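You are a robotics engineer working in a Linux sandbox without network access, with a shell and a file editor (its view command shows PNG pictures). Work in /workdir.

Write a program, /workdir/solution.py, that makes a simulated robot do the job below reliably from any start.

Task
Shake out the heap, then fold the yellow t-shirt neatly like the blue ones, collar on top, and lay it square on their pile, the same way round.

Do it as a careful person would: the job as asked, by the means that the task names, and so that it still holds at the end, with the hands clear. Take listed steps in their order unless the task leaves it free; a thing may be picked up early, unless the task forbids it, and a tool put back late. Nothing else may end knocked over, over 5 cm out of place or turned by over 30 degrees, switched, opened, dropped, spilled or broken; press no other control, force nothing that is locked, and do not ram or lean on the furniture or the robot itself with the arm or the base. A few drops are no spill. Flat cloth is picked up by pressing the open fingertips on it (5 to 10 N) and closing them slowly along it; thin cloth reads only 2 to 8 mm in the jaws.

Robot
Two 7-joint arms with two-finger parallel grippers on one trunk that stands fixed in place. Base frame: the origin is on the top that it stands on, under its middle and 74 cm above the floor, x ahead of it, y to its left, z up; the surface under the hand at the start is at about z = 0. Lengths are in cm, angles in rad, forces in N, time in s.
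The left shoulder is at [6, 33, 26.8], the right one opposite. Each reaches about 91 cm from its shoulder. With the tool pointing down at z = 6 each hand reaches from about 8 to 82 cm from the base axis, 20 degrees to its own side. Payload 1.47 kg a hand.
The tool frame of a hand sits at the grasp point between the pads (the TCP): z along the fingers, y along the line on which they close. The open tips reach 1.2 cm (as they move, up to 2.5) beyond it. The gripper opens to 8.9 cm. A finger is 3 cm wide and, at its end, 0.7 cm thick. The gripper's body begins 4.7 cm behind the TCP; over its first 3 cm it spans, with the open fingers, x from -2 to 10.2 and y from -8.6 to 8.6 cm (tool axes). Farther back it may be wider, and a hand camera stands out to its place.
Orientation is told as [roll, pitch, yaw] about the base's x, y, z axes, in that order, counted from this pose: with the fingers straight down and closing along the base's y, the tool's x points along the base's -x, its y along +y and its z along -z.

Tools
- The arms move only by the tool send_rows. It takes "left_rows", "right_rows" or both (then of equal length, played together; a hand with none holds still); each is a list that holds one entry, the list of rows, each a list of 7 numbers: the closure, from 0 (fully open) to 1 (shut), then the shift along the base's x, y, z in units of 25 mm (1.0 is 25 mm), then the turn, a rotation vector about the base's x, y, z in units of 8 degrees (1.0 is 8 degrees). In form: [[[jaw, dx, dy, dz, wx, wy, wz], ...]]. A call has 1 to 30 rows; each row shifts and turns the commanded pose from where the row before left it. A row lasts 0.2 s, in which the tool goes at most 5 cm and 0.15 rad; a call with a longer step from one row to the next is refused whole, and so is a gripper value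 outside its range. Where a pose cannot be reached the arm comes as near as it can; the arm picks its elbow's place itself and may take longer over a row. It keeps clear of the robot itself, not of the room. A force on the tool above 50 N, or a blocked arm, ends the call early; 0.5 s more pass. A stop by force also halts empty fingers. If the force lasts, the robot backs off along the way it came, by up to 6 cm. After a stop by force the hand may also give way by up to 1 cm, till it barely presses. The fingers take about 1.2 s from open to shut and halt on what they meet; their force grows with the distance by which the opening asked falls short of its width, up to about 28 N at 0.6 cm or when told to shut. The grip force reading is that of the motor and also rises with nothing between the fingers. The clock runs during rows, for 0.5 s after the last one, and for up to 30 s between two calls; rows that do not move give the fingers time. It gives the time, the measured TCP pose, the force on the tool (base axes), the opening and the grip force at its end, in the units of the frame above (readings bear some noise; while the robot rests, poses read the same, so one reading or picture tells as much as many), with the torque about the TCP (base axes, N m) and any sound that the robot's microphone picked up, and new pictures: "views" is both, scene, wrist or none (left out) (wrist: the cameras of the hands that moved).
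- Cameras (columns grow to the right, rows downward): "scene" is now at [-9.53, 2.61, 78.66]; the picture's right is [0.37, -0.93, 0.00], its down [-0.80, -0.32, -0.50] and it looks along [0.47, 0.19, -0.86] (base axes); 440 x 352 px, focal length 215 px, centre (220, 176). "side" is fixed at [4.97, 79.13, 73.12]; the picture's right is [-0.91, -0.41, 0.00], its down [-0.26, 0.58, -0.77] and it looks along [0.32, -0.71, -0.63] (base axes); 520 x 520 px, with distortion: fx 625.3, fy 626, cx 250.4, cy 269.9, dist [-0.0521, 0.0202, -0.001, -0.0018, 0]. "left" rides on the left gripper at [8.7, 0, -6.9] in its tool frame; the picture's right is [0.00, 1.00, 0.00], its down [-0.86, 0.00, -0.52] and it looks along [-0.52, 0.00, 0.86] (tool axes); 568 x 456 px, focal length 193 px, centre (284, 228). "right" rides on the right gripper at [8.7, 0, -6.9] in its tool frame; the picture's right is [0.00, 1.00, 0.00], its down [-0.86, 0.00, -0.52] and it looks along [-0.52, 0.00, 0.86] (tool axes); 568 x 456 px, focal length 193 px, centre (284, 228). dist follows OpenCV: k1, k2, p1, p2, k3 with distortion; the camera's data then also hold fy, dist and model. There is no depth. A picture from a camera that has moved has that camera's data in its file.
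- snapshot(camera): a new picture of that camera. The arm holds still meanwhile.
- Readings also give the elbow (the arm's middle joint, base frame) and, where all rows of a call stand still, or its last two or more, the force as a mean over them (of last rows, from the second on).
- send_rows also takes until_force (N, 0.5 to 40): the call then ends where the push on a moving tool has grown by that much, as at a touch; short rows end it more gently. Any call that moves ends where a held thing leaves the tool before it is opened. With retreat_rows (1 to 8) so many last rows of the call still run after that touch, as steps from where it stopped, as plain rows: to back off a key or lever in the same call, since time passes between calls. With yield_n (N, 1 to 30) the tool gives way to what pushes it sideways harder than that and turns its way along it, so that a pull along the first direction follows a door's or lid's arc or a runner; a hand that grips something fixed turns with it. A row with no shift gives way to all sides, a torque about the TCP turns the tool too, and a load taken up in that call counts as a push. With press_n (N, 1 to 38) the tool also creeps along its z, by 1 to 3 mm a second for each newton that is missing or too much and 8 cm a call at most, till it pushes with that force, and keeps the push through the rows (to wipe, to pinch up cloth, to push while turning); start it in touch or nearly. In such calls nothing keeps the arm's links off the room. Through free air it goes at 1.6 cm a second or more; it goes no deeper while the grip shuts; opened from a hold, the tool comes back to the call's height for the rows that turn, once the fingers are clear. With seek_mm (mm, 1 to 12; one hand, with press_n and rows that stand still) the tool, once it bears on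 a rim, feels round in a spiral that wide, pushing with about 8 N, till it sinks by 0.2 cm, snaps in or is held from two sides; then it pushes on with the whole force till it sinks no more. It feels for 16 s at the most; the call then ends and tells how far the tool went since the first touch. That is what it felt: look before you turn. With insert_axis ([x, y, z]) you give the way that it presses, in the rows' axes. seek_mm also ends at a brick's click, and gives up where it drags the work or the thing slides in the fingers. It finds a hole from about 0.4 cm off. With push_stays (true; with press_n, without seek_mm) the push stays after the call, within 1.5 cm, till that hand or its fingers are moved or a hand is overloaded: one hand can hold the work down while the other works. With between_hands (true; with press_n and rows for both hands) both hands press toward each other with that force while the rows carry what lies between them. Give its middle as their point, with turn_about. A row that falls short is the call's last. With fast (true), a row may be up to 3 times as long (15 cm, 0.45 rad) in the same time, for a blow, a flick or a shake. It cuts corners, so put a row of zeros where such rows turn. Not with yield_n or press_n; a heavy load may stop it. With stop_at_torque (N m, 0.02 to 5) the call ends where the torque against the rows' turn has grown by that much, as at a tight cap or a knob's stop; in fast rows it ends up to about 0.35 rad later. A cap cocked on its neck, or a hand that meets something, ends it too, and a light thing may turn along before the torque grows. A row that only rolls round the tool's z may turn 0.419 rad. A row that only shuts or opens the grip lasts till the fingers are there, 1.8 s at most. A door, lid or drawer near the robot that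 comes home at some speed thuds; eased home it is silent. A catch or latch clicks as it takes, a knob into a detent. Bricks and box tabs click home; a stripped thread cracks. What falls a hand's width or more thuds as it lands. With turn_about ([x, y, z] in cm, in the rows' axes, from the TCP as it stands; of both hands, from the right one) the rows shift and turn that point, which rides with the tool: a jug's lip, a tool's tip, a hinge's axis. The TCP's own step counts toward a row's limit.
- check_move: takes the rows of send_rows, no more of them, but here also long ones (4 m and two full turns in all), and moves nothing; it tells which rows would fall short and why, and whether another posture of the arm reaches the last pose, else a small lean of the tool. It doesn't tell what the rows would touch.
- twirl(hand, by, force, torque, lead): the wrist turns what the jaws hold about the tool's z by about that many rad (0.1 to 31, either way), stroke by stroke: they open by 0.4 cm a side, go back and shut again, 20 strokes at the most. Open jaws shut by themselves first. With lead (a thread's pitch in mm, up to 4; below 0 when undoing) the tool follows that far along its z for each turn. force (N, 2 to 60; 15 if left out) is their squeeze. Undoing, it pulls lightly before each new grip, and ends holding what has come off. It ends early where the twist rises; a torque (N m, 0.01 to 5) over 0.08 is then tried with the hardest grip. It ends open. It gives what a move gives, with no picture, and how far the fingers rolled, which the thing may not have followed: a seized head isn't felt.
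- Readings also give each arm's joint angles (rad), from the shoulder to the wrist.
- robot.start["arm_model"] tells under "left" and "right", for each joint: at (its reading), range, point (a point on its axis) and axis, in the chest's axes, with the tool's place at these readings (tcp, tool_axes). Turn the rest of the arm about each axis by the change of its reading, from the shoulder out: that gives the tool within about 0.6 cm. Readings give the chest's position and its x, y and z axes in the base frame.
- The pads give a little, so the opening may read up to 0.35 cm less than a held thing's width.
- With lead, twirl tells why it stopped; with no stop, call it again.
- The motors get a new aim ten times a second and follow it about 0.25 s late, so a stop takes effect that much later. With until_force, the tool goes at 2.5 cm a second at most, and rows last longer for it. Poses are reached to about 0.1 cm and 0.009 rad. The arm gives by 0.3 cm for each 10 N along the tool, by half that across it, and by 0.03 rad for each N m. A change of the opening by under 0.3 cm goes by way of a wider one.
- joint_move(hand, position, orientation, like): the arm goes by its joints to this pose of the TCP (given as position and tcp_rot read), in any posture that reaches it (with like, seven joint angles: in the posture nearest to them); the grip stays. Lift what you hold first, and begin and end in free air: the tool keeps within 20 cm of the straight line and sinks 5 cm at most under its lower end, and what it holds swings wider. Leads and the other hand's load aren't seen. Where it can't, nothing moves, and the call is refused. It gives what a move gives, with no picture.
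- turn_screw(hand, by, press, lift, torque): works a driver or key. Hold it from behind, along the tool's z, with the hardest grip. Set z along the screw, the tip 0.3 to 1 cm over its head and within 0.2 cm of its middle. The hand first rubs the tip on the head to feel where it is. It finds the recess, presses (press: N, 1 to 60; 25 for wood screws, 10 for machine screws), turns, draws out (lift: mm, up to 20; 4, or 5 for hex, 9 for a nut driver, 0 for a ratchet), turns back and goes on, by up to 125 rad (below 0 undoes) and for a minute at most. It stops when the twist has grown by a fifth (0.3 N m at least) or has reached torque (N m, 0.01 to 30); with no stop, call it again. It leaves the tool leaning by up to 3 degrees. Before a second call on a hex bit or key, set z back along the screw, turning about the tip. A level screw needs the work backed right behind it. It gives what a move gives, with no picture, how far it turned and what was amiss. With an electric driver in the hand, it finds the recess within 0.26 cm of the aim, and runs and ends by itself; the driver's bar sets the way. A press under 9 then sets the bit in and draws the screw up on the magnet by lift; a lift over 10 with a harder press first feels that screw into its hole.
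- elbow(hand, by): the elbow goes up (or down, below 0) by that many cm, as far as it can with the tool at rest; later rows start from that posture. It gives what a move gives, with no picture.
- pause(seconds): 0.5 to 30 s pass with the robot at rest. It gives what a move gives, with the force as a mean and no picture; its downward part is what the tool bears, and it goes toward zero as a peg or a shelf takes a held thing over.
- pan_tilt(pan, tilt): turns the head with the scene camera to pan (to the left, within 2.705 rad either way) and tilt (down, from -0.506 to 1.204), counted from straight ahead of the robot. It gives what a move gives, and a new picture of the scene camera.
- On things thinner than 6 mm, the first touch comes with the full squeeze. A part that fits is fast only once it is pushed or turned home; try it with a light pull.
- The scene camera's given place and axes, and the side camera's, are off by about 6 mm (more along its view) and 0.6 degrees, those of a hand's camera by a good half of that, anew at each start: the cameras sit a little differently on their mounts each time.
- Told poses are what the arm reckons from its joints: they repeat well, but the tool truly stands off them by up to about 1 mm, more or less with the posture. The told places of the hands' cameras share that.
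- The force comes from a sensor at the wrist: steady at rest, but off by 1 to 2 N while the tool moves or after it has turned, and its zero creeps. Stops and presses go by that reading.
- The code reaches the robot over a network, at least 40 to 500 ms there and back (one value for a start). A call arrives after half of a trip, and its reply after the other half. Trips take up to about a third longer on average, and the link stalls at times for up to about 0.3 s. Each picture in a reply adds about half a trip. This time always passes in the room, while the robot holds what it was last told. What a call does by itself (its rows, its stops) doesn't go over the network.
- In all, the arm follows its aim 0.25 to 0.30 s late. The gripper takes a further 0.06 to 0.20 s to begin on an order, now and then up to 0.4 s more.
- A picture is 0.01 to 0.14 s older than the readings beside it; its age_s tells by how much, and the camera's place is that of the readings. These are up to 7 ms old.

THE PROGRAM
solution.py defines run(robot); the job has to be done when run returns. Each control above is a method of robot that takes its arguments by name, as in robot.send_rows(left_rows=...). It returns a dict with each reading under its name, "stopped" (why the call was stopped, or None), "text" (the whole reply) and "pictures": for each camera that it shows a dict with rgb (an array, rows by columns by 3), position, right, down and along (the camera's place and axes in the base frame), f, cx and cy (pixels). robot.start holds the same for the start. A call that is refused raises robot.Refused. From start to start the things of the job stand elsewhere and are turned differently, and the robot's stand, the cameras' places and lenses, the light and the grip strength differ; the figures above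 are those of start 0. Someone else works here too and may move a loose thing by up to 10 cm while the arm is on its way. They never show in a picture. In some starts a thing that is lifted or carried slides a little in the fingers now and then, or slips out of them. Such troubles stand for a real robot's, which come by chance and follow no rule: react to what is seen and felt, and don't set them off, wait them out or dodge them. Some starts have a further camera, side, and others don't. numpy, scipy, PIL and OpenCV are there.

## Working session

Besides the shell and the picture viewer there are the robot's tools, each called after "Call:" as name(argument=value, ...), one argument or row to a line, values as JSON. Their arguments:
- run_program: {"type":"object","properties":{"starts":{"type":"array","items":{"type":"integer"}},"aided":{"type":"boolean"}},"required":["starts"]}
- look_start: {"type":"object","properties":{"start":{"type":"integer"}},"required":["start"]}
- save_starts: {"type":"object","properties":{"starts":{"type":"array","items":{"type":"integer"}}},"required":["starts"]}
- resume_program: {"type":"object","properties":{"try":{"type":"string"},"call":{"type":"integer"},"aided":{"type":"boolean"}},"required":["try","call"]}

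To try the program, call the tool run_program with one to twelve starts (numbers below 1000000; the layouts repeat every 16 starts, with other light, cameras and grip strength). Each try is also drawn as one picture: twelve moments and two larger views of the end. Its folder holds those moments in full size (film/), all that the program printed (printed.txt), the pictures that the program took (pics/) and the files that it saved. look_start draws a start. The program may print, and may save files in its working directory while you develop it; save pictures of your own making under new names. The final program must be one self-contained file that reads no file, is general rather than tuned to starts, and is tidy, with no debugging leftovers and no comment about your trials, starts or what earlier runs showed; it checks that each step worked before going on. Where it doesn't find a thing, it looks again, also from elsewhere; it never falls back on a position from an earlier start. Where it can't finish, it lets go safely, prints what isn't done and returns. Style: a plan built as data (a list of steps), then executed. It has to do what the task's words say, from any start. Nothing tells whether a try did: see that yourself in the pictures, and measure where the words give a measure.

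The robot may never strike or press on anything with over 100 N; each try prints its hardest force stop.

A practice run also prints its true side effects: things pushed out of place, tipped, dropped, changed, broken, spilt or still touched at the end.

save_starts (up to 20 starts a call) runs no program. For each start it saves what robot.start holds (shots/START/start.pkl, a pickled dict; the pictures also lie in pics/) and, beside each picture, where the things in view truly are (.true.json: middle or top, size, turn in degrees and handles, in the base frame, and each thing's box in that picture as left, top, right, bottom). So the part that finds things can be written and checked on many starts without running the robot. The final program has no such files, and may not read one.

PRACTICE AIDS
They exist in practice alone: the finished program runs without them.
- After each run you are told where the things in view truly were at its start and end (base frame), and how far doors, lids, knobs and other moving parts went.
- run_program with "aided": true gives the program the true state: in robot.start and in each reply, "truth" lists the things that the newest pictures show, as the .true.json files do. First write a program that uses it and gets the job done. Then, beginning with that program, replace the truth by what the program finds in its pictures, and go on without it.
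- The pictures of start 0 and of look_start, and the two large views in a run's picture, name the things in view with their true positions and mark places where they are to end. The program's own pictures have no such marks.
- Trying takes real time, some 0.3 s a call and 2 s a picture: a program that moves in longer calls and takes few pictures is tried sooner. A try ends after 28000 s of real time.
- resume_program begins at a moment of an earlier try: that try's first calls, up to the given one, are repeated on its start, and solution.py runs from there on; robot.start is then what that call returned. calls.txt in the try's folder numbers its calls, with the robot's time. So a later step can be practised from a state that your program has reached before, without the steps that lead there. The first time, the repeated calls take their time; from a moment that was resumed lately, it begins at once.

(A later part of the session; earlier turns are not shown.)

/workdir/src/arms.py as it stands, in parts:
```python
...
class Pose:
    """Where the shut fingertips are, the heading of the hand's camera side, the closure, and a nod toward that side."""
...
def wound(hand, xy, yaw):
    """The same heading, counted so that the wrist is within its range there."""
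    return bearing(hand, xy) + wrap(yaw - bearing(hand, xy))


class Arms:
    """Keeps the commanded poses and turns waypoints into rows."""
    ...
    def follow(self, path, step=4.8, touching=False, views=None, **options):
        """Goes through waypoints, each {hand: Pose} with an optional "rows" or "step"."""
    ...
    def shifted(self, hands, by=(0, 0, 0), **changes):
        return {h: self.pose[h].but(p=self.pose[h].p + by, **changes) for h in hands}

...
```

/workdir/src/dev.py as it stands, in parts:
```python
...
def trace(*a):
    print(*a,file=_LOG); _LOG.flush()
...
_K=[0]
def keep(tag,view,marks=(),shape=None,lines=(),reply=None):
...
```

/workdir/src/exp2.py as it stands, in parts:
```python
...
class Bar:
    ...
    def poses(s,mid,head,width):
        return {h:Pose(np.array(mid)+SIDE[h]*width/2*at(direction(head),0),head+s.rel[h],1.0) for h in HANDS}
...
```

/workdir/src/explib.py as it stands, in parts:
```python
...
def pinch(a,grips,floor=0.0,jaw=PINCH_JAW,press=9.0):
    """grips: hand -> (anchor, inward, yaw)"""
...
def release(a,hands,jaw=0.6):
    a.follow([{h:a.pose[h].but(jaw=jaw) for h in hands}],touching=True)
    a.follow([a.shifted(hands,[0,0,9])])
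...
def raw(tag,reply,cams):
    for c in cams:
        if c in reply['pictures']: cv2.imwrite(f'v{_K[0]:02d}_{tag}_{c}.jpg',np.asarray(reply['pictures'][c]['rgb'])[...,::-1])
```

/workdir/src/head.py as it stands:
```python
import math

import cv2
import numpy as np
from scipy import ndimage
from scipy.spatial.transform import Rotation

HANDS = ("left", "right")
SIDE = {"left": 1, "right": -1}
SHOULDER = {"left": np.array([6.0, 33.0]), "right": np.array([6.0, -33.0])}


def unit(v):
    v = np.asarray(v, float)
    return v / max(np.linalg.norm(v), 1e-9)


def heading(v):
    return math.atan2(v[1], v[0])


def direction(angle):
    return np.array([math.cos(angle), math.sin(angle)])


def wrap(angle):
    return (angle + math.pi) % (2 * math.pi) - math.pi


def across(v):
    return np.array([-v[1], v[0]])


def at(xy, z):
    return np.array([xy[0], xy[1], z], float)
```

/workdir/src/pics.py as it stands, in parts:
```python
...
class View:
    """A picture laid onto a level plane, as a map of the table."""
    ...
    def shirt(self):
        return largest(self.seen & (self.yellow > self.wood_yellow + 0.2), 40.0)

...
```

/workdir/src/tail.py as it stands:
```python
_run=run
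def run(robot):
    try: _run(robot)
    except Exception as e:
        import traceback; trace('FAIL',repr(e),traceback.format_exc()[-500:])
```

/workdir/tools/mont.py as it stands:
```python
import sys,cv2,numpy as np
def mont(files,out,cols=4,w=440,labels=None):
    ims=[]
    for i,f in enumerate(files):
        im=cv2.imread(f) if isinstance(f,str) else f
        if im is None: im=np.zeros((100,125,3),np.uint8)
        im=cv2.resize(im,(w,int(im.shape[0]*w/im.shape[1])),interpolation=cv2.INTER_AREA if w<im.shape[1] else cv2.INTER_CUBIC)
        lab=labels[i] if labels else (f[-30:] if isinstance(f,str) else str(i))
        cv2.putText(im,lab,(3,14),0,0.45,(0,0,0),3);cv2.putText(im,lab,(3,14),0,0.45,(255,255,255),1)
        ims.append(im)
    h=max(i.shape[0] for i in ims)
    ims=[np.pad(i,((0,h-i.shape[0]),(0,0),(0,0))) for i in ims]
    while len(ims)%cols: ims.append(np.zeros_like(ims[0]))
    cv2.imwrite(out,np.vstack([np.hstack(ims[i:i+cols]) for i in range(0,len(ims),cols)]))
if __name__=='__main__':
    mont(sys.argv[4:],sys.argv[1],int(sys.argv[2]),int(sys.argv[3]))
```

Call:
resume_program(
  try="runs/010_start7",
  call=75,
  aided=true,
)

```text
start 7: the program ran to its end; ended at 288 s after 17 calls; force stops 0; side effects: none; picture: runs/011_start7/film.png
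truly, at the start (base frame, cm): yellow t-shirt middle [28.0, -2.5, 3.5], its own corners (two of the hem, then the upper outer ends) [[25.2, 1.4, 0.1], [29.0, -2.3, 0.1], [25.9, -14.0, 0.1], [24.6, -5.7, 0.1]], the middle of its top edge [26.1, -5.8, 5.8], 16% lying open; blue link lead middle [34.8, -30.0, 0.2]; red link lead middle [44.8, -32.0, 0.3]; blue barrel plug middle [37.0, -39.3, 0.6], turned 180.0 degrees; red barrel plug middle [42.6, -39.3, 0.6], turned -3.0 degrees; blue barrel plug middle [32.6, -39.3, 0.6], turned 0.0 degrees; white link lead middle [24.8, -32.5, 0.3]; red barrel plug middle [47.0, -39.3, 0.6], turned -176.0 degrees; white barrel plug middle [27.0, -39.3, 0.6], turned -175.0 degrees; white barrel plug middle [22.6, -39.3, 0.6], turned -4.0 degrees
truly, at the end (base frame, cm): yellow t-shirt middle [14.0, 63.0, 7.2], its own corners (two of the hem, then the upper outer ends) [[24.5, 65.2, 3.5], [26.1, 61.7, 4.6], [23.5, 56.7, 5.3], [18.3, 75.3, 5.1]], the middle of its top edge [19.9, 64.9, 8.5], 23% lying open; blue barrel plug middle [32.6, -39.3, 0.6], turned 0.0 degrees; white barrel plug middle [27.0, -39.3, 0.6], turned -175.0 degrees; blue barrel plug middle [37.0, -39.3, 0.6], turned 180.0 degrees; white barrel plug middle [22.6, -39.3, 0.6], turned -4.0 degrees; white link lead middle [24.8, -32.5, 0.3]; blue link lead middle [34.8, -30.0, 0.2]; red barrel plug middle [42.6, -39.3, 0.6], turned -3.0 degrees; folded blue t-shirt middle [11.9, 62.9, 4.0], turned -70.0 degrees; red barrel plug middle [47.0, -39.3, 0.6], turned -176.0 degrees; red link lead middle [44.8, -32.0, 0.3]; folded blue t-shirt middle [12.8, 64.1, 1.9], turned -72.0 degrees
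```

```bash
cd /workdir; grep -v '  T ' runs/011_start7/log.txt | cut -c1-150 | sed -n '1,10p'; python3 tools/mont.py view/a.png 3 520 runs/011_start7/v01* runs/011_start7/v0[3-9]*.jpg
```

```text
frame [62.62582616 -0.19223924] [ 0.99989734 -0.01432859] 47.794867897719286
{'left': np.float64(3.6752601080178233), 'right': np.float64(4.478139271940281)} 47.794867897719286
  #1 r58 t239.8  L[61.3 7.8 6.0] F[-0.3 -0.3 0.6] o4.45 j7 1.7 ez46 R[60.3 -8.1 6.0] F[0.0 -0.2 0.3] o4.47 j7 1.9 ez48
  #2 r62 t241.2  L[61.4 7.8 2.7] F[-1.4 0.1 9.6] o4.52 j7 1.7 ez44 R[60.3 -8.0 2.6] F[-1.7 -0.8 8.8] o4.55 j7 1.9 ez46
  #3 r75 t244.2  L[59.5 7.8 2.9] F[1.6 -0.5 5.7] o0.31 j7 1.7 ez46 R[58.4 -8.0 2.8] F[0.7 0.1 5.1] o0.21 j7 1.9 ez47
  #4 r100 t249.0  L[19.0 8.4 5.0] F[0.3 -0.4 0.3] o0.29 j7 2.8 ez56 R[19.6 -7.6 5.1] F[0.2 -0.3 0.7] o0.21 j7 2.6 ez57
  #5 r110 t250.7  L[18.9 8.4 5.0] F[-0.1 -0.3 0.4] o3.59 j7 2.8 ez56 R[19.6 -7.6 5.1] F[0.0 -0.5 0.5] o3.59 j7 2.6 ez57
  #6 r116 t251.9  L[19.0 8.4 14.0] F[0.0 -0.1 0.3] o3.59 j7 2.8 ez54 R[19.6 -7.6 14.1] F[0.0 -0.1 0.7] o3.59 j7 2.6 ez55
  #7 r120 t255.0  L[20.0 0.2 44.4] F[-0.6 -0.4 0.2] o8.89 j7 1.4 ez56 R[30.1 -39.7 40.5] F[0.8 -0.9 0.4] o8.89 j7 1.1 ez46
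  #8 r122 t258.8  L[23.9 59.9 44.5] F[-1.5 -0.1 0.8] o8.89 j7 0.5 ez35 R[30.1 -39.6 40.5] F[0.3 -1.3 0.2] o8.89 j7 1.1 ez46
```

View /workdir/view/a.png

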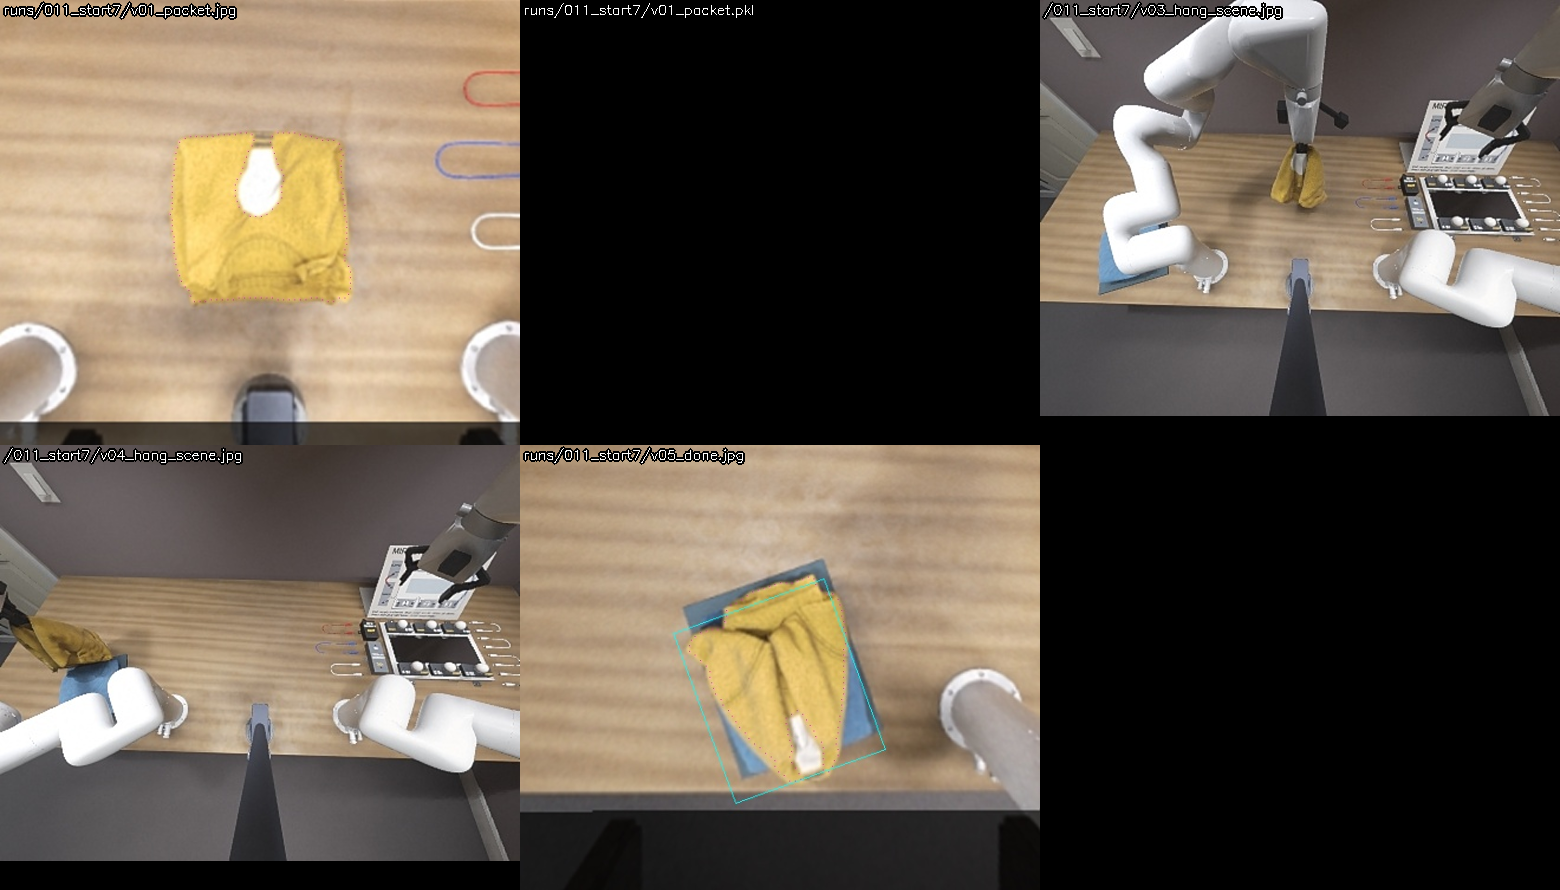

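```bash
cd /workdir && cat > src/exp5.py <<'E'
def blues(a):
    for t in a.reply['truth']:
        if t['name'] in('folded blue t-shirt','pile board'): trace('   P',t['name'][:6],t['centre'],t['yaw'])
    return max([t for t in a.reply['truth'] if t['name']=='folded blue t-shirt'],key=lambda t:t['centre'][2])
def run(robot):
    a=Arms(robot)
    v=View(robot.start['pictures']['left'],2); s=v.shirt(); axis=np.array([1.,0]); n=across(axis)
    a.follow([{'left':Pose([26,60,42],0.0,0.0)}],views='wrist')
    pile=blues(a); pc=np.array(pile['centre'][:2]); pa=direction(math.radians(pile['yaw']+90))
    y=heading(pa)
    a.follow([{'left':Pose(at(pc+2*pa,12),y,0.0)},{'left':Pose(at(pc+2*pa,6),y,0.0)}])
    a.follow([{'left':Pose(at(pc+2*pa,1),y,0.0)}],step=0.4,until_force=8)
    for d in (6,-6):
        a.follow([a.shifted(['left'],at(d*pa,0))],step=1,touching=True,views='wrist'); blues(a)
    a.follow([a.shifted(['left'],[0,0,10]),{'left':Pose([26,60,42],0.0,0.0)}],views='wrist')
    pile=blues(a); pc=np.array(pile['centre'][:2]); pa=direction(math.radians(pile['yaw']+90)); nn=across(pa)
    w=s.outline[:,1]; wc=(w.max()+w.min())/2; G=np.array([s.outline[abs(w-wc-4)<1.5][:,0].max()-3,wc])
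    y=-math.pi/2
    a.follow([{'left':Pose(at(G,25),y,0.5)}])
    pinch(a,{'left':(G,-axis,y)})
    P0=G; P3=pc+17*pa; P1=G+[26,5]; P2=P3+32*pa
    path=[]; head=0
    for t in np.linspace(0.05,1,20):
        p=(1-t)**3*P0+3*t*(1-t)**2*P1+3*t*t*(1-t)*P2+t**3*P3
        path.append(p)
    back=G-12*axis; poses=[]
    for p in path:
        head=head+wrap(heading(p-back)-head); back=p-12*direction(head)
        poses.append({'left':Pose(at(p,1.5),y+head,1.0)})
    a.follow(poses,step=2.5,touching=True,views='both'); _K[0]+=1; raw('drag',a.reply,['scene','left'])
    y2=y+head+wrap(heading(-pa)-head)
    a.follow([{'left':Pose(at(pc+16*pa,9),y2,1.0)},{'left':Pose(at(pc+8*pa,11),y2,1.0)},{'left':Pose(at(pc-4*pa,8),y2,1.0)},{'left':Pose(at(pc-9*pa,6.8),y2,1.0)}],step=2,touching=True)
    release(a,['left'])
    a.follow([{'left':Pose([22,62,42],0.0,0.0)}],views='both')
    pv=View(a.reply['pictures']['left'],7)
    keep('done',pv,[],pv.shirt(),[[pc+i*12.2*pa+j*10.75*nn for i,j in((1,1),(1,-1),(-1,-1),(-1,1))]],reply=a.reply)
E
B="src/head.py src/arms.py src/pics.py src/dev.py src/explib.py"; tools/build.sh $B src/exp5.py src/tail.py; timeout 60 python3 tools/fake.py 7 runs/011_start7/v01_packet.pkl; sed -n '81,83p' runs/011_start7/calls.txt
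```

```text
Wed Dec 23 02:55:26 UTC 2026
   P folded [13, 56, 4] -100
   P folded [13, 56, 4] -100
   P folded [13, 56, 4] -100
   P folded [13, 56, 4] -100
  #19 r0 t50.8  L[22.0 62.0 44.5] F[0.0 
81 251.9 s send_rows
82 255.0 s send_rows
83 258.8 s send_rows
```

Call:
resume_program(
  try="runs/011_start7",
  call=82,
  aided=true,
)

```text
start 7: the program ran to its end; ended at 306 s after 16 calls; force stops 0; side effects: none; picture: runs/012_start7/film.png
truly, at the start (base frame, cm): yellow t-shirt middle [28.0, -2.5, 3.5], its own corners (two of the hem, then the upper outer ends) [[25.2, 1.4, 0.1], [29.0, -2.3, 0.1], [25.9, -14.0, 0.1], [24.6, -5.7, 0.1]], the middle of its top edge [26.1, -5.8, 5.8], 16% lying open; blue link lead middle [34.8, -30.0, 0.2]; red link lead middle [44.8, -32.0, 0.3]; blue barrel plug middle [37.0, -39.3, 0.6], turned 180.0 degrees; red barrel plug middle [42.6, -39.3, 0.6], turned -3.0 degrees; blue barrel plug middle [32.6, -39.3, 0.6], turned 0.0 degrees; white link lead middle [24.8, -32.5, 0.3]; red barrel plug middle [47.0, -39.3, 0.6], turned -176.0 degrees; white barrel plug middle [27.0, -39.3, 0.6], turned -175.0 degrees; white barrel plug middle [22.6, -39.3, 0.6], turned -4.0 degrees
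truly, at the end (base frame, cm): yellow t-shirt middle [12.6, 62.4, 6.7], its own corners (two of the hem, then the upper outer ends) [[25.3, 70.5, 6.8], [25.5, 62.1, 7.2], [12.4, 54.2, 6.7], [3.5, 64.0, 6.0]], the middle of its top edge [21.5, 64.7, 8.2], 26% lying open; blue barrel plug middle [32.6, -39.3, 0.6], turned 0.0 degrees; white barrel plug middle [27.0, -39.3, 0.6], turned -175.0 degrees; blue barrel plug middle [37.0, -39.3, 0.6], turned 180.0 degrees; white barrel plug middle [22.6, -39.3, 0.6], turned -4.0 degrees; white link lead middle [24.8, -32.5, 0.3]; folded blue t-shirt middle [12.2, 63.0, 4.0], turned -70.0 degrees; blue link lead middle [34.8, -30.0, 0.2]; red barrel plug middle [42.6, -39.3, 0.6], turned -3.0 degrees; red barrel plug middle [47.0, -39.3, 0.6], turned -176.0 degrees; folded blue t-shirt middle [13.4, 64.4, 1.9], turned -73.0 degrees; red link lead middle [44.8, -32.0, 0.3]
```

```bash
cd /workdir; grep -v '  T ' runs/012_start7/log.txt | cut -c1-100 | sed -n '1,26p'; python3 tools/mont.py view/a.png 3 520 runs/012_start7/v*.jpg
```

```text
  #1 r93 t258.8  L[26.0 60.0 44.5] F[-1.2 -0.2 0.8] o8.89 j7 0.5 ez36 R[30.1 -39.7 40.5] F[0.4 -1.4 
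   P folded [11.9, 62.9, 4.0] -70.0
   P folded [12.8, 64.1, 1.9] -72.0
  #2 r96 t262.3  L[13.7 63.6 8.4] F[-1.0 0.0 1.0] o8.89 j7 0.0 ez18 R[30.1 -39.7 40.5] F[0.6 -1.4 0.
  #3 r98 t264.9 stopped in row 9 (left hand): the force on the tool changed by as much as was asked;
off left [2.43 0.  ] [13.8 63.6  1. ] ["stopped in row 9 (left hand): the force on the tool changed 
  #4 r102 t267.0  L[19.4 65.7 5.9] F[-1.5 -0.9 1.8] o8.89 j7 0.1 ez25 R[30.1 -39.7 40.5] F[0.2 -0.8 
   P folded [13.3, 63.4, 3.8] -71.0
   P folded [13.6, 64.4, 1.9] -73.0
   P pile b [12.3, 63.3, 0.5] -71.0
  #5 r107 t269.3  L[13.8 63.7 6.0] F[1.9 0.8 2.8] o8.89 j7 -0.0 ez24 R[30.1 -39.7 40.5] F[0.5 -0.9 0
   P folded [12.2, 63.0, 3.9] -70.0
   P folded [13.4, 64.4, 1.9] -73.0
   P pile b [12.3, 63.3, 0.5] -71.0
  #6 r111 t272.2  L[26.0 59.9 44.5] F[0.4 -0.2 0.1] o8.89 j7 -0.1 ez46 R[30.1 -39.7 40.5] F[0.6 -0.9
   P folded [12.2, 63.0, 4.0] -70.0
   P folded [13.4, 64.4, 1.9] -73.0
  #7 r114 t276.7  L[35.3 0.6 27.5] F[0.9 -0.2 -0.6] o4.47 j7 -0.6 ez56 R[30.1 -39.7 40.5] F[0.5 -1.4
  #8 r116 t279.4  L[37.5 0.5 6.0] F[0.8 0.2 -0.3] o4.47 j7 -1.0 ez53 R[30.1 -39.7 40.5] F[0.0 -1.2 -
  #9 r120 t280.8  L[37.5 0.4 2.6] F[-1.1 1.1 11.4] o4.6 j7 -1.1 ez52 R[30.1 -39.7 40.5] F[0.3 -1.2 -
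  #10 r138 t283.8  L[35.6 0.4 2.9] F[2.3 -0.6 3.7] o0.47 j7 -1.1 ez53 R[30.1 -39.7 40.5] F[0.1 -1.2 
  #11 r175 t290.5  L[51.1 50.8 4.0] F[0.5 -0.4 -0.8] o0.47 j7 -0.9 ez49 R[30.1 -39.7 40.5] F[0.0 -1.
  #12 r202 t294.5  L[28.2 68.7 4.1] F[1.2 0.6 -0.2] o0.47 j7 -0.6 ez48 R[30.1 -39.7 40.5] F[0.8 -1.0
  #13 r240 t299.7  L[3.6 59.7 9.3] F[1.9 0.0 -0.2] o0.47 j7 -0.4 ez49 R[30.1 -39.7 40.5] F[0.6 -1.0 
  #14 r249 t301.3  L[3.7 59.7 9.3] F[1.3 -0.5 -0.6] o3.56 j7 -0.4 ez49 R[30.1 -39.7 40.5] F[0.6 -1.1
  #15 r254 t302.5  L[3.7 59.7 18.3] F[1.6 0.1 -0.7] o3.56 j7 -0.3 ez46 R[30.1 -39.7 40.5] F[0.2 -0.8
```

View /workdir/view/a.png

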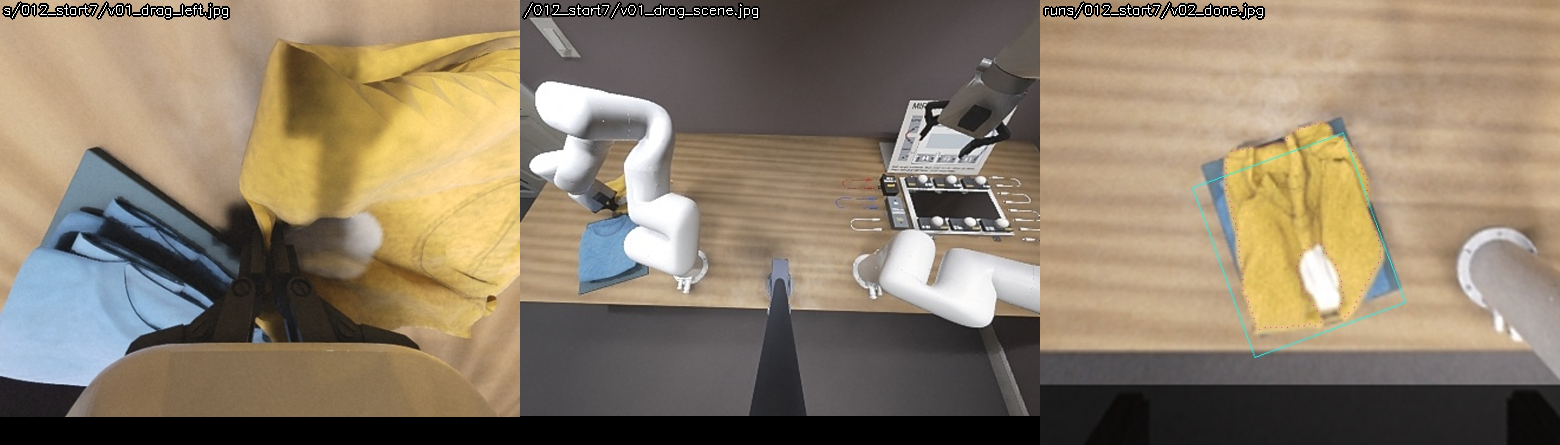

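```bash
cd /workdir && tail -2 runs/012_start7/log.txt | cut -c1-150; cat > src/exp6.py <<'E'
def blues(a):
    b=None
    for t in a.reply['truth']:
        if t['name'] in('folded blue t-shirt','pile board'): trace('   P',t['name'][:6],t['centre'],t['yaw'])
def run(robot):
    a=Arms(robot)
    bc=np.array([12.3,63.3]); y=math.radians(19); pa=direction(y); nn=across(pa)
    a.follow([{'left':Pose([26,60,42],0.0,0.0)}])
    G=bc+14.3*pa
    a.follow([{'left':Pose(at(G-8*pa,20),y,0.0)}],views='wrist'); _K[0]+=1; raw('near',a.reply,['left'])
    a.follow([{'left':Pose(at(G,10),y,0.0)},{'left':Pose(at(G,1.5),y,0.0)}],views='wrist'); _K[0]+=1; raw('near',a.reply,['left']); blues(a)
    a.follow([{'left':Pose(at(G,-3),y,0.0)}],step=0.4,until_force=6)
    a.follow([a.shifted(['left'],[0,0,-0.9])],touching=True)
    for d in (8*pa,-8*nn,8*nn,-8*pa):
        a.follow([a.shifted(['left'],at(d,0))],step=1,touching=True,views='wrist'); blues(a)
    _K[0]+=1; raw('near',a.reply,['left'])
    a.follow([a.shifted(['left'],[0,0,10]),{'left':Pose([26,60,42],0.0,0.0)}],views='wrist'); blues(a)
E
B="src/head.py src/arms.py src/pics.py src/dev.py src/explib.py"; tools/build.sh $B src/exp6.py src/tail.py; timeout 60 python3 tools/fake.py 7 runs/011_start7/v01_packet.pkl | tail -2
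```

```text
  #16 r257 t306.0  L[21.9 61.8 44.5] F[0.6 -0.5 -0.2] o8.84 j7 -1.4 ez54 R[30.1 -39.7 40.5] F[-0.1 -0.9 0.1] o8.89 j7 1.1 ez46
       T [25.3 70.5 6.8] [25.5 62.1 7.2] [12.4 54.2 6.7] [3.5 64.0 6.0] n[21.5 64.7 8.2] 0.26 10.7
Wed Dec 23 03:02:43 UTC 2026
   P folded [13, 56, 4] -100
  #10 r0 t26.4  L[26.0 60.0 44.5] F[0.0 
```

Call:
resume_program(
  try="runs/011_start7",
  call=82,
  aided=true,
)

```text
start 7: the program ran to its end; ended at 273 s after 8 calls; force stops 0; side effects: wt board was pushed out of place; wt board is still touched; picture: runs/013_start7/film.png
truly, at the start (base frame, cm): yellow t-shirt middle [28.0, -2.5, 3.5], its own corners (two of the hem, then the upper outer ends) [[25.2, 1.4, 0.1], [29.0, -2.3, 0.1], [25.9, -14.0, 0.1], [24.6, -5.7, 0.1]], the middle of its top edge [26.1, -5.8, 5.8], 16% lying open; blue link lead middle [34.8, -30.0, 0.2]; red link lead middle [44.8, -32.0, 0.3]; blue barrel plug middle [37.0, -39.3, 0.6], turned 180.0 degrees; red barrel plug middle [42.6, -39.3, 0.6], turned -3.0 degrees; blue barrel plug middle [32.6, -39.3, 0.6], turned 0.0 degrees; white link lead middle [24.8, -32.5, 0.3]; red barrel plug middle [47.0, -39.3, 0.6], turned -176.0 degrees; white barrel plug middle [27.0, -39.3, 0.6], turned -175.0 degrees; white barrel plug middle [22.6, -39.3, 0.6], turned -4.0 degrees
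truly, at the end (base frame, cm): yellow t-shirt middle [28.3, 0.9, 1.5], its own corners (two of the hem, then the upper outer ends) [[16.5, -7.7, 3.1], [17.0, 7.5, 2.3], [32.1, 10.1, 1.4], [36.3, -4.1, 0.6]], the middle of its top edge [17.4, 0.5, 1.6], 30% lying open; folded blue t-shirt middle [20.3, 66.9, 1.9], turned -73.0 degrees; pile board middle [19.8, 66.1, 0.4], turned -71.0 degrees; folded blue t-shirt middle [19.4, 65.7, 4.0], turned -70.0 degrees; blue barrel plug middle [32.6, -39.3, 0.6], turned 0.0 degrees; white barrel plug middle [27.0, -39.3, 0.6], turned -175.0 degrees; blue barrel plug middle [37.0, -39.3, 0.6], turned 180.0 degrees; white barrel plug middle [22.6, -39.3, 0.6], turned -4.0 degrees; white link lead middle [24.8, -32.5, 0.3]; blue link lead middle [34.8, -30.0, 0.2]; red barrel plug middle [42.6, -39.3, 0.6], turned -3.0 degrees; red barrel plug middle [47.0, -39.3, 0.6], turned -176.0 degrees; red link lead middle [44.8, -32.0, 0.3]
```

```bash
cd /workdir; grep -v '  T ' runs/013_start7/log.txt | sed 's/stopped in.*L\[/L[/' | cut -c1-80 | sed -n '1,36p'; python3 tools/mont.py view/a.png 3 568 runs/013_start7/v*.jpg
```

```text
  #1 r9 t258.7  L[26.0 60.0 44.5] F[-1.1 -0.2 0.8] o8.89 j7 0.5 ez36 R[30.1 -39.
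  #2 r11 t260.6  L[18.3 65.3 22.5] F[-1.1 0.3 1.0] o8.89 j7 0.3 ez19 R[30.1 -39.
  #3 r13 t262.5  L[25.8 68.0 4.0] F[-1.1 -0.4 1.0] o8.89 j7 0.2 ez25 R[30.1 -39.
   P folded [12.8, 64.1, 1.9] -72.0
   P folded [11.9, 62.9, 4.0] -70.0
   P pile b [12.3, 63.3, 0.5] -71.0
  #4 r15 t264.8 L[25.8 68.0 2.1] F[0.3 -0.5 1.2] o8.89 j7 0.2 ez24 R[30.1 -39.7 
off left [2.63 0.01] [25.8 68.  -3. ] ["stopped in row 8 (left hand): the force 
  #5 r17 t265.8  L[25.8 68.0 2.1] F[-3.9 -2.8 18.8] o8.92 j7 0.2 ez25 R[30.1 -39
  #6 r21 t268.3  L[33.4 70.7 2.1] F[-5.3 -2.3 16.4] o8.97 j7 0.3 ez25 R[30.1 -39
   P folded [20.2, 66.9, 1.9] -73.0
   P pile b [19.8, 66.2, 0.4] -71.0
   P folded [19.3, 65.7, 4.0] -70.0
  #7 r27 t270.9  L[35.9 63.8 2.0] F[-3.6 9.3 13.2] o9.05 j7 0.5 ez25 R[30.1 -39.
   P folded [20.6, 66.2, 1.9] -73.0
   P pile b [20.1, 65.4, 0.4] -72.0
   P folded [19.7, 64.9, 4.0] -71.0
  #8 r30 t272.7 L[35.5 65.3 2.1] F[-0.3 -0.3 2.1] o8.92 j7 0.4 ez25 R[30.1 -39.7
off left [5.79 0.01] [33.4 70.6 -1.3] ['stopped in row 5 (left hand): the held t
FAIL Setback('stopped in row 5 (left hand): the held thing left the tool; the co
    try: _run(robot)
         ~~~~^^^^^^^
  File "solution.py", line 372, in run
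    a.follow([a.shifted(['left'],at(d,0))],step=1,touching=True,views='wrist'); 
    ~~~~~~~~^^^^^^^^^^^^^^^^^^^^^^^^^^^^^^^^^^^^^^^^^^^^^^^^^^^^^^^^^^^^^^^^^^
  File "solution.py", line 172, in follow
    raise Setback(self.reply["stopped"] or f"the {short[0]} arm fell short")
<run_path>.Setback: stopped in row 5 (left hand): the held thing left the tool; 
```

View /workdir/view/a.png

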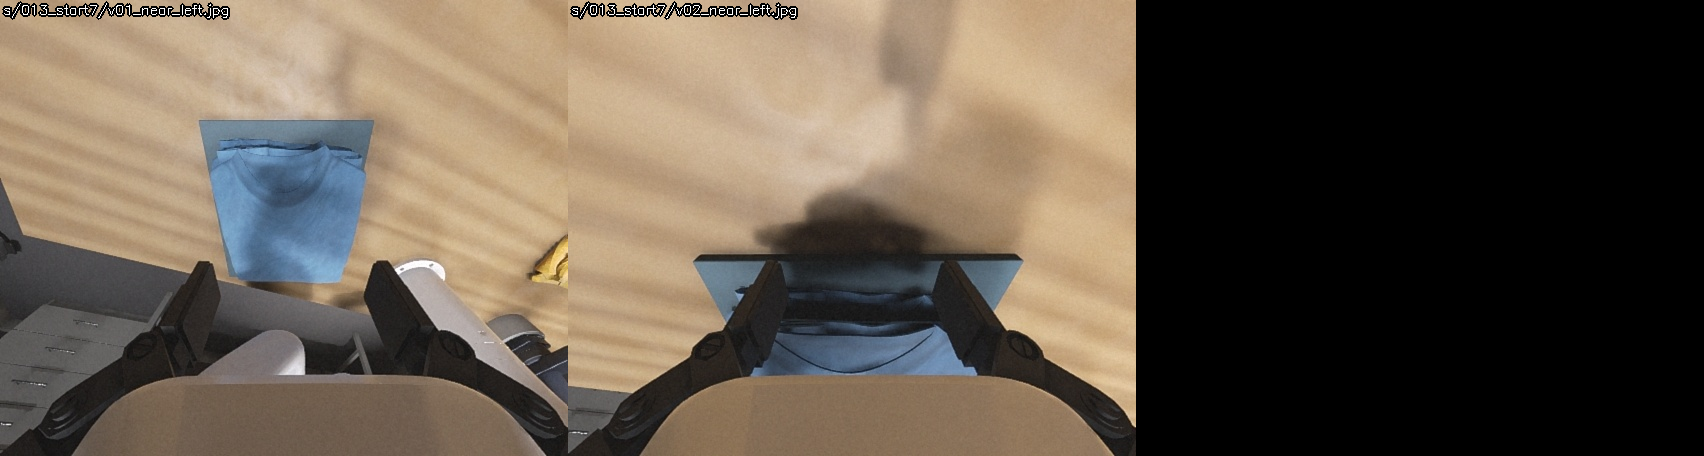

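```bash
cd /workdir && cat > src/exp6.py <<'E'
def blues(a,tag=''):
    r=a.reply; T=[t for t in r['truth'] if t['name'] in('folded blue t-shirt','pile board')]; T.sort(key=lambda t:t['centre'][2])
    trace('P',tag,r['left_position'],r['left_contact_force'],r['left_wrist_torque'],r['left_opening'],*[(t['centre'],t['yaw']) for t in T[:3:2]],(r['stopped'] or '')[:50])
    b=[t for t in T if t['name']=='pile board']
    return (np.array(b[0]['centre'][:2]),math.radians(b[0]['yaw']+90)) if b else None
def go(a,path,**k):
    try: a.follow(path,touching=True,views='wrist',**k)
    except Setback as e: trace('SB',str(e)[:60])
def run(robot):
    a=Arms(robot)
    bc=np.array([12.3,63.3]); y=math.radians(19)
    a.follow([{'left':Pose([26,60,42],0.0,0.0)}])
    for jaw,extra,turn,out in((0.0,1.9,0,14.3),(0.5,1.2,0,14.3),(1.0,1.2,-math.pi/2,13.6)):
        pa=direction(y); nn=across(pa); G=bc+out*pa; trace('P----',jaw,extra,turn)
        a.follow([{'left':Pose(at(G,10),y+turn,jaw)},{'left':Pose(at(G,2.5),y+turn,jaw)}],views='wrist'); blues(a,'free')
        a.follow([{'left':Pose(at(G,-3),y+turn,jaw)}],step=0.4,until_force=6)
        go(a,[a.shifted(['left'],[0,0,-extra])]); blues(a,'press')
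        for d in (2*pa,3*pa,-1*nn,-2*nn,-3*nn):
            go(a,[a.shifted(['left'],at(d,0))],step=1); bc,y2=blues(a,str(d.round(1))) or (bc,y)
        y=y2
        go(a,[a.shifted(['left'],[0,0,10])])
E
B="src/head.py src/arms.py src/pics.py src/dev.py src/explib.py"; tools/build.sh $B src/exp6.py src/tail.py; timeout 60 python3 tools/fake.py 7 runs/011_start7/v01_packet.pkl | tail -2
```

```text
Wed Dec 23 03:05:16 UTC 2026
P [ 1.  -2.8] [np.float64(31.840054432890234), np.float64(63.68245621930721), np.float64(-1.7000000000000002)] [0.0, 0.0, 0.0] [0.0, 0.0, 0.0] 0.4 ([13, 56, 4], -100) 
  #28 r0 t52.4  L[31.8 63.7 8.3] F[0.0 0
```

Call:
resume_program(
  try="runs/011_start7",
  call=82,
)

```text
start 7: the program ran to its end; ended at 262 s after 2 calls; force stops 0; side effects: none; picture: runs/014_start7/film.png
truly, at the start (base frame, cm): yellow t-shirt middle [28.0, -2.5, 3.5], its own corners (two of the hem, then the upper outer ends) [[25.2, 1.4, 0.1], [29.0, -2.3, 0.1], [25.9, -14.0, 0.1], [24.6, -5.7, 0.1]], the middle of its top edge [26.1, -5.8, 5.8], 16% lying open; blue link lead middle [34.8, -30.0, 0.2]; red link lead middle [44.8, -32.0, 0.3]; blue barrel plug middle [37.0, -39.3, 0.6], turned 180.0 degrees; red barrel plug middle [42.6, -39.3, 0.6], turned -3.0 degrees; blue barrel plug middle [32.6, -39.3, 0.6], turned 0.0 degrees; white link lead middle [24.8, -32.5, 0.3]; red barrel plug middle [47.0, -39.3, 0.6], turned -176.0 degrees; white barrel plug middle [27.0, -39.3, 0.6], turned -175.0 degrees; white barrel plug middle [22.6, -39.3, 0.6], turned -4.0 degrees
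truly, at the end (base frame, cm): yellow t-shirt middle [28.3, 0.9, 1.5], its own corners (two of the hem, then the upper outer ends) [[16.5, -7.7, 3.1], [17.0, 7.5, 2.3], [32.1, 10.1, 1.4], [36.3, -4.1, 0.6]], the middle of its top edge [17.4, 0.5, 1.6], 30% lying open; folded blue t-shirt middle [12.8, 64.1, 1.9], turned -72.0 degrees; folded blue t-shirt middle [11.9, 62.9, 4.0], turned -70.0 degrees; pile board middle [12.3, 63.3, 0.5], turned -71.0 degrees; blue barrel plug middle [32.6, -39.3, 0.6], turned 0.0 degrees; white barrel plug middle [27.0, -39.3, 0.6], turned -175.0 degrees; blue barrel plug middle [37.0, -39.3, 0.6], turned 180.0 degrees; white barrel plug middle [22.6, -39.3, 0.6], turned -4.0 degrees; white link lead middle [24.8, -32.5, 0.3]; blue link lead middle [34.8, -30.0, 0.2]; red barrel plug middle [42.6, -39.3, 0.6], turned -3.0 degrees; red barrel plug middle [47.0, -39.3, 0.6], turned -176.0 degrees; red link lead middle [44.8, -32.0, 0.3]
```

Call:
resume_program(
  try="runs/011_start7",
  call=82,
  aided=true,
)

```text
start 7: the program ran to its end; ended at 303 s after 28 calls; force stops 1, the hardest at 59 N; side effects: wt board was pushed out of place; picture: runs/015_start7/film.png
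truly, at the start (base frame, cm): yellow t-shirt middle [28.0, -2.5, 3.5], its own corners (two of the hem, then the upper outer ends) [[25.2, 1.4, 0.1], [29.0, -2.3, 0.1], [25.9, -14.0, 0.1], [24.6, -5.7, 0.1]], the middle of its top edge [26.1, -5.8, 5.8], 16% lying open; blue link lead middle [34.8, -30.0, 0.2]; red link lead middle [44.8, -32.0, 0.3]; blue barrel plug middle [37.0, -39.3, 0.6], turned 180.0 degrees; red barrel plug middle [42.6, -39.3, 0.6], turned -3.0 degrees; blue barrel plug middle [32.6, -39.3, 0.6], turned 0.0 degrees; white link lead middle [24.8, -32.5, 0.3]; red barrel plug middle [47.0, -39.3, 0.6], turned -176.0 degrees; white barrel plug middle [27.0, -39.3, 0.6], turned -175.0 degrees; white barrel plug middle [22.6, -39.3, 0.6], turned -4.0 degrees
truly, at the end (base frame, cm): yellow t-shirt middle [28.3, 0.9, 1.5], its own corners (two of the hem, then the upper outer ends) [[16.5, -7.7, 3.1], [17.0, 7.5, 2.3], [32.1, 10.1, 1.4], [36.3, -4.1, 0.6]], the middle of its top edge [17.4, 0.5, 1.6], 30% lying open; folded blue t-shirt middle [23.0, 63.5, 4.0], turned -77.0 degrees; folded blue t-shirt middle [24.1, 64.8, 1.9], turned -79.0 degrees; pile board middle [24.2, 64.1, 0.5], turned -78.0 degrees; blue barrel plug middle [32.6, -39.3, 0.6], turned 0.0 degrees; white barrel plug middle [27.0, -39.3, 0.6], turned -175.0 degrees; blue barrel plug middle [37.0, -39.3, 0.6], turned 180.0 degrees; white barrel plug middle [22.6, -39.3, 0.6], turned -4.0 degrees; white link lead middle [24.8, -32.5, 0.3]; blue link lead middle [34.8, -30.0, 0.2]; red barrel plug middle [42.6, -39.3, 0.6], turned -3.0 degrees; red barrel plug middle [47.0, -39.3, 0.6], turned -176.0 degrees; red link lead middle [44.8, -32.0, 0.3]
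```

```bash
cd /workdir; grep '^P\|^SB\|FAIL' runs/015_start7/log.txt | cut -c1-200
```

```text
P---- 0.0 1.9 0
P free [25.87, 68.02, 5.04] [-0.7, 0.4, 1.1] [-0.07, -0.09, -0.01] 8.89 ([12.3, 63.3, 0.5], -71.0) ([11.9, 62.9, 4.0], -70.0) 
P press [25.8, 68.14, 2.08] [-10.6, -9.5, 39.3] [-0.24, 0.43, 0.07] 8.97 ([12.3, 63.3, 0.4], -71.0) ([11.9, 62.9, 4.0], -70.0) 
SB stopped in row 2 (left hand): the force on the tool passed i
P [1.9 0.7] [25.87, 68.2, 2.13] [0.9, -0.2, 3.8] [0.12, -0.04, -0.04] 8.89 ([13.4, 63.9, 0.4], -71.0) ([12.6, 63.3, 4.0], -70.0) stopped in row 2 (left hand): the force on the too
P [2.8 1. ] [28.67, 69.08, 1.98] [-0.2, -0.6, -0.6] [0.09, -0.03, 0.0] 8.89 ([13.4, 63.9, 0.5], -71.0) ([12.6, 63.3, 4.0], -70.0) 
P [ 0.3 -0.9] [28.99, 68.2, 1.98] [0.0, -0.3, -0.4] [0.05, 0.01, 0.01] 8.89 ([13.4, 63.9, 0.5], -71.0) ([12.6, 63.3, 4.0], -70.0) 
P [ 0.7 -1.9] [29.63, 66.25, 2.0] [-0.2, -0.8, -0.1] [0.12, -0.04, 0.0] 8.89 ([13.4, 63.9, 0.5], -71.0) ([12.6, 63.3, 4.0], -70.0) 
P [ 1.  -2.8] [30.6, 63.47, 1.99] [0.3, -0.3, -0.2] [0.05, 0.04, 0.0] 8.89 ([13.4, 63.9, 0.5], -71.0) ([12.6, 63.3, 4.0], -70.0) 
P---- 0.5 1.2 0
P free [26.88, 68.52, 4.88] [0.1, -0.2, 0.0] [0.05, 0.02, 0.0] 4.47 ([13.4, 63.9, 0.5], -71.0) ([12.6, 63.3, 4.0], -70.0) 
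P press [26.9, 68.57, 3.2] [-4.9, -3.8, 23.6] [-0.25, 0.29, -0.01] 4.68 ([13.4, 63.9, 0.4], -71.0) ([12.6, 63.3, 4.0], -70.0) 
P [1.9 0.7] [28.6, 69.27, 3.21] [-10.1, -5.3, 24.4] [-0.19, 0.41, -0.11] 4.6 ([15.0, 64.7, 0.4], -71.0) ([14.2, 64.1, 4.0], -70.0) 
P [2.8 1. ] [31.27, 70.23, 3.2] [-14.7, -5.4, 24.7] [-0.19, 0.47, -0.08] 4.6 ([17.7, 65.7, 0.4], -71.0) ([16.7, 65.0, 4.0], -70.0) 
P [ 0.3 -0.9] [31.81, 69.48, 3.16] [-7.8, 0.0, 21.8] [0.16, 0.49, -0.1] 4.6 ([17.7, 65.7, 0.4], -71.0) ([16.7, 65.0, 4.0], -70.0) 
SB stopped in row 3 (left hand): the held thing left the tool; 
P [ 0.7 -1.9] [32.25, 68.49, 3.34] [-0.9, -3.1, 4.2] [-0.14, -0.02, -0.04] 4.45 ([17.7, 65.6, 0.4], -71.0) ([16.7, 65.0, 4.0], -70.0) stopped in row 3 (left hand): the held thing left 
P [ 1.  -2.8] [33.12, 65.86, 3.25] [-1.4, 2.2, 2.9] [0.04, 0.1, -0.01] 4.45 ([17.7, 65.6, 0.4], -71.0) ([16.7, 65.0, 4.0], -70.0) 
P---- 1.0 1.2 -1.5707963267948966
P free [30.51, 70.08, 4.7] [0.7, -0.2, -0.7] [0.04, 0.09, 0.0] 0.0 ([17.7, 65.6, 0.5], -71.0) ([16.7, 65.0, 4.0], -70.0) 
P press [30.49, 70.05, 3.32] [-7.5, -5.6, 23.5] [-0.31, 0.12, 0.01] 0.0 ([17.7, 65.6, 0.4], -71.0) ([16.7, 65.0, 4.0], -70.0) 
P [1.9 0.7] [32.29, 70.85, 3.31] [-11.1, -4.8, 23.5] [-0.33, 0.18, -0.04] 0.0 ([19.4, 66.4, 0.4], -71.0) ([18.5, 65.7, 4.0], -69.0) 
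P [2.8 1. ] [35.09, 71.84, 3.32] [-12.6, -4.8, 22.2] [-0.26, 0.16, -0.04] 0.0 ([22.2, 67.3, 0.4], -70.0) ([21.2, 66.6, 4.0], -69.0) 
P [ 0.3 -0.9] [35.11, 71.79, 3.34] [-15.1, 8.7, 20.7] [-0.15, 0.18, -0.16] 0.0 ([22.2, 67.3, 0.4], -70.0) ([21.2, 66.6, 4.0], -69.0) 
P [ 0.7 -1.9] [36.38, 69.46, 3.32] [-1.6, 5.2, 18.6] [-0.17, -0.07, -0.08] 0.0 ([23.3, 65.9, 0.4], -74.0) ([22.2, 65.3, 4.0], -73.0) 
P [ 1.  -2.8] [37.33, 66.75, 3.32] [0.2, 8.2, 18.8] [-0.14, -0.03, -0.03] 0.0 ([24.2, 64.1, 0.4], -78.0) ([23.0, 63.5, 4.0], -77.0) 
```

```bash
cd /workdir && cat >> src/explib.py <<'E'
def rect(s,axis):
    (cx,cy),(w,h),ang=cv2.minAreaRect(s.outline.astype(np.float32))
    ax=max((direction(math.radians(ang)+k*math.pi/2) for k in range(4)),key=lambda d:d@axis)
    u=s.outline@ax; v=s.outline@across(ax)
    return np.array([cx,cy]),ax,u.max()-u.min(),v.max()-v.min()
def box(c,ax,L,W): return [c+i*L/2*ax+j*W/2*across(ax) for i,j in((1,1),(1,-1),(-1,-1),(-1,1))]
E
cat > src/exp7.py <<'E'
def run(robot):
    a=Arms(robot)
    pc=np.array([12.2,63.0]); pa=direction(math.radians(20)); nn=across(pa); P=box(pc,pa,24.4,21.5)
    release(a,['left'])
    def see(tag,p,z):
        a.follow([{'left':Pose(at(p,40),0.3,0.0)}],views='wrist')
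        v=View(a.reply['pictures']['left'],z); s=v.shirt(); keep(tag,v,[],s,[P],reply=a.reply); return s
    s=see('arrived',pc+24*pa,1.5); c,ax,L,W=rect(s,pa); trace(c,ax,L,W); n=across(ax)
    for sg in(-1,1):
        corner=s.outline[np.argmax(s.outline@(-pa+sg*nn))]; G=corner+3.2*ax-sg*2.3*n
        y=heading(sg*n); y=wound('left',G,y)
        d=unit(ax-0.0*sg*n)
        a.follow([{'left':Pose(at(G,14),y,0.6)}])
        pinch(a,{'left':(G,d,y)},jaw=0.6)
        T=pc+7.5*pa+sg*8.6*nn
        a.follow([{'left':Pose(at(G,4),y,1.0)},{'left':Pose(at(G+0.4*(T-G),8),y,1.0)},{'left':Pose(at(T,7.5),y,1.0)},{'left':Pose(at(T,6.3),y,1.0)}],step=2,touching=True)
        release(a,['left'])
        s=see('corner',pc+20*pa,5)
    u=s.outline@pa; w=(s.outline-pc)@nn; wc=(w[u<u.min()+5].max()+w[u<u.min()+5].min())/2
    G=pc+(u[abs(abs(w-wc)-4)<1].min()-pc@pa+3)*pa+wc*nn; y=heading(nn)
    a.follow([{'left':Pose(at(G,18),y,0.6)}])
    pinch(a,{'left':(G,pa,y)},floor=5,jaw=0.6,press=6)
    a.follow([a.shifted(['left'],[0,0,1]),{'left':Pose(at(pc-9.5*pa,6),y,1.0)}],step=2,touching=True)
    release(a,['left'])
    see('done',pc+10*pa,7)
E
B="src/head.py src/arms.py src/pics.py src/dev.py src/explib.py"; tools/build.sh $B src/exp7.py src/tail.py; timeout 60 python3 tools/fake.py 7 runs/011_start7/v01_packet.pkl | tail -3; sed -n 94p runs/012_start7/calls.txt
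```

```text
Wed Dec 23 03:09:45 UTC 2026
solution.Setback: the left hand cannot reach [ 9. 33.  5.]

  #34 r0 t77.0  L[17.4 -3.6 6.0] F[0.0 0
94 294.5 s send_rows
```

Call:
resume_program(
  try="runs/012_start7",
  call=94,
  aided=true,
)

```text
start 7: the program ran to its end; ended at 359 s after 27 calls; force stops 0; side effects: none; picture: runs/016_start7/film.png
truly, at the start (base frame, cm): yellow t-shirt middle [28.0, -2.5, 3.5], its own corners (two of the hem, then the upper outer ends) [[25.2, 1.4, 0.1], [29.0, -2.3, 0.1], [25.9, -14.0, 0.1], [24.6, -5.7, 0.1]], the middle of its top edge [26.1, -5.8, 5.8], 16% lying open; blue link lead middle [34.8, -30.0, 0.2]; red link lead middle [44.8, -32.0, 0.3]; blue barrel plug middle [37.0, -39.3, 0.6], turned 180.0 degrees; red barrel plug middle [42.6, -39.3, 0.6], turned -3.0 degrees; blue barrel plug middle [32.6, -39.3, 0.6], turned 0.0 degrees; white link lead middle [24.8, -32.5, 0.3]; red barrel plug middle [47.0, -39.3, 0.6], turned -176.0 degrees; white barrel plug middle [27.0, -39.3, 0.6], turned -175.0 degrees; white barrel plug middle [22.6, -39.3, 0.6], turned -4.0 degrees
truly, at the end (base frame, cm): yellow t-shirt middle [14.0, 68.1, 5.6], its own corners (two of the hem, then the upper outer ends) [[29.1, 69.3, 3.2], [24.3, 55.3, 5.3], [9.1, 60.9, 6.9], [10.3, 74.1, 3.7]], the middle of its top edge [20.7, 63.4, 8.4], 28% lying open; folded blue t-shirt middle [12.1, 63.0, 4.0], turned -71.0 degrees; blue barrel plug middle [32.6, -39.3, 0.6], turned 0.0 degrees; white barrel plug middle [27.0, -39.3, 0.6], turned -175.0 degrees; blue barrel plug middle [37.0, -39.3, 0.6], turned 180.0 degrees; white barrel plug middle [22.6, -39.3, 0.6], turned -4.0 degrees; white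 link lead middle [24.8, -32.5, 0.3]; folded blue t-shirt middle [13.3, 64.4, 1.9], turned -73.0 degrees; blue link lead middle [34.8, -30.0, 0.2]; red barrel plug middle [42.6, -39.3, 0.6], turned -3.0 degrees; pile board middle [12.3, 63.3, 0.5], turned -71.0 degrees; red barrel plug middle [47.0, -39.3, 0.6], turned -176.0 degrees; red link lead middle [44.8, -32.0, 0.3]
```

```bash
cd /workdir; grep -v '  T \|  #' runs/016_start7/log.txt | cut -c1-200; tail -1 runs/016_start7/log.txt; python3 tools/mont.py view/a.png 4 480 runs/016_start7/v*.jpg
```

```text
[37.79027939 63.20062256] [ 0.91192151 -0.41036467] 24.325506167994632 23.037417010475096
       T [29.1 69.3 3.2] [24.3 55.3 5.3] [9.1 60.9 6.9] [10.3 74.1 3.7] n[20.7 63.4 8.4] 0.28 9.7
```

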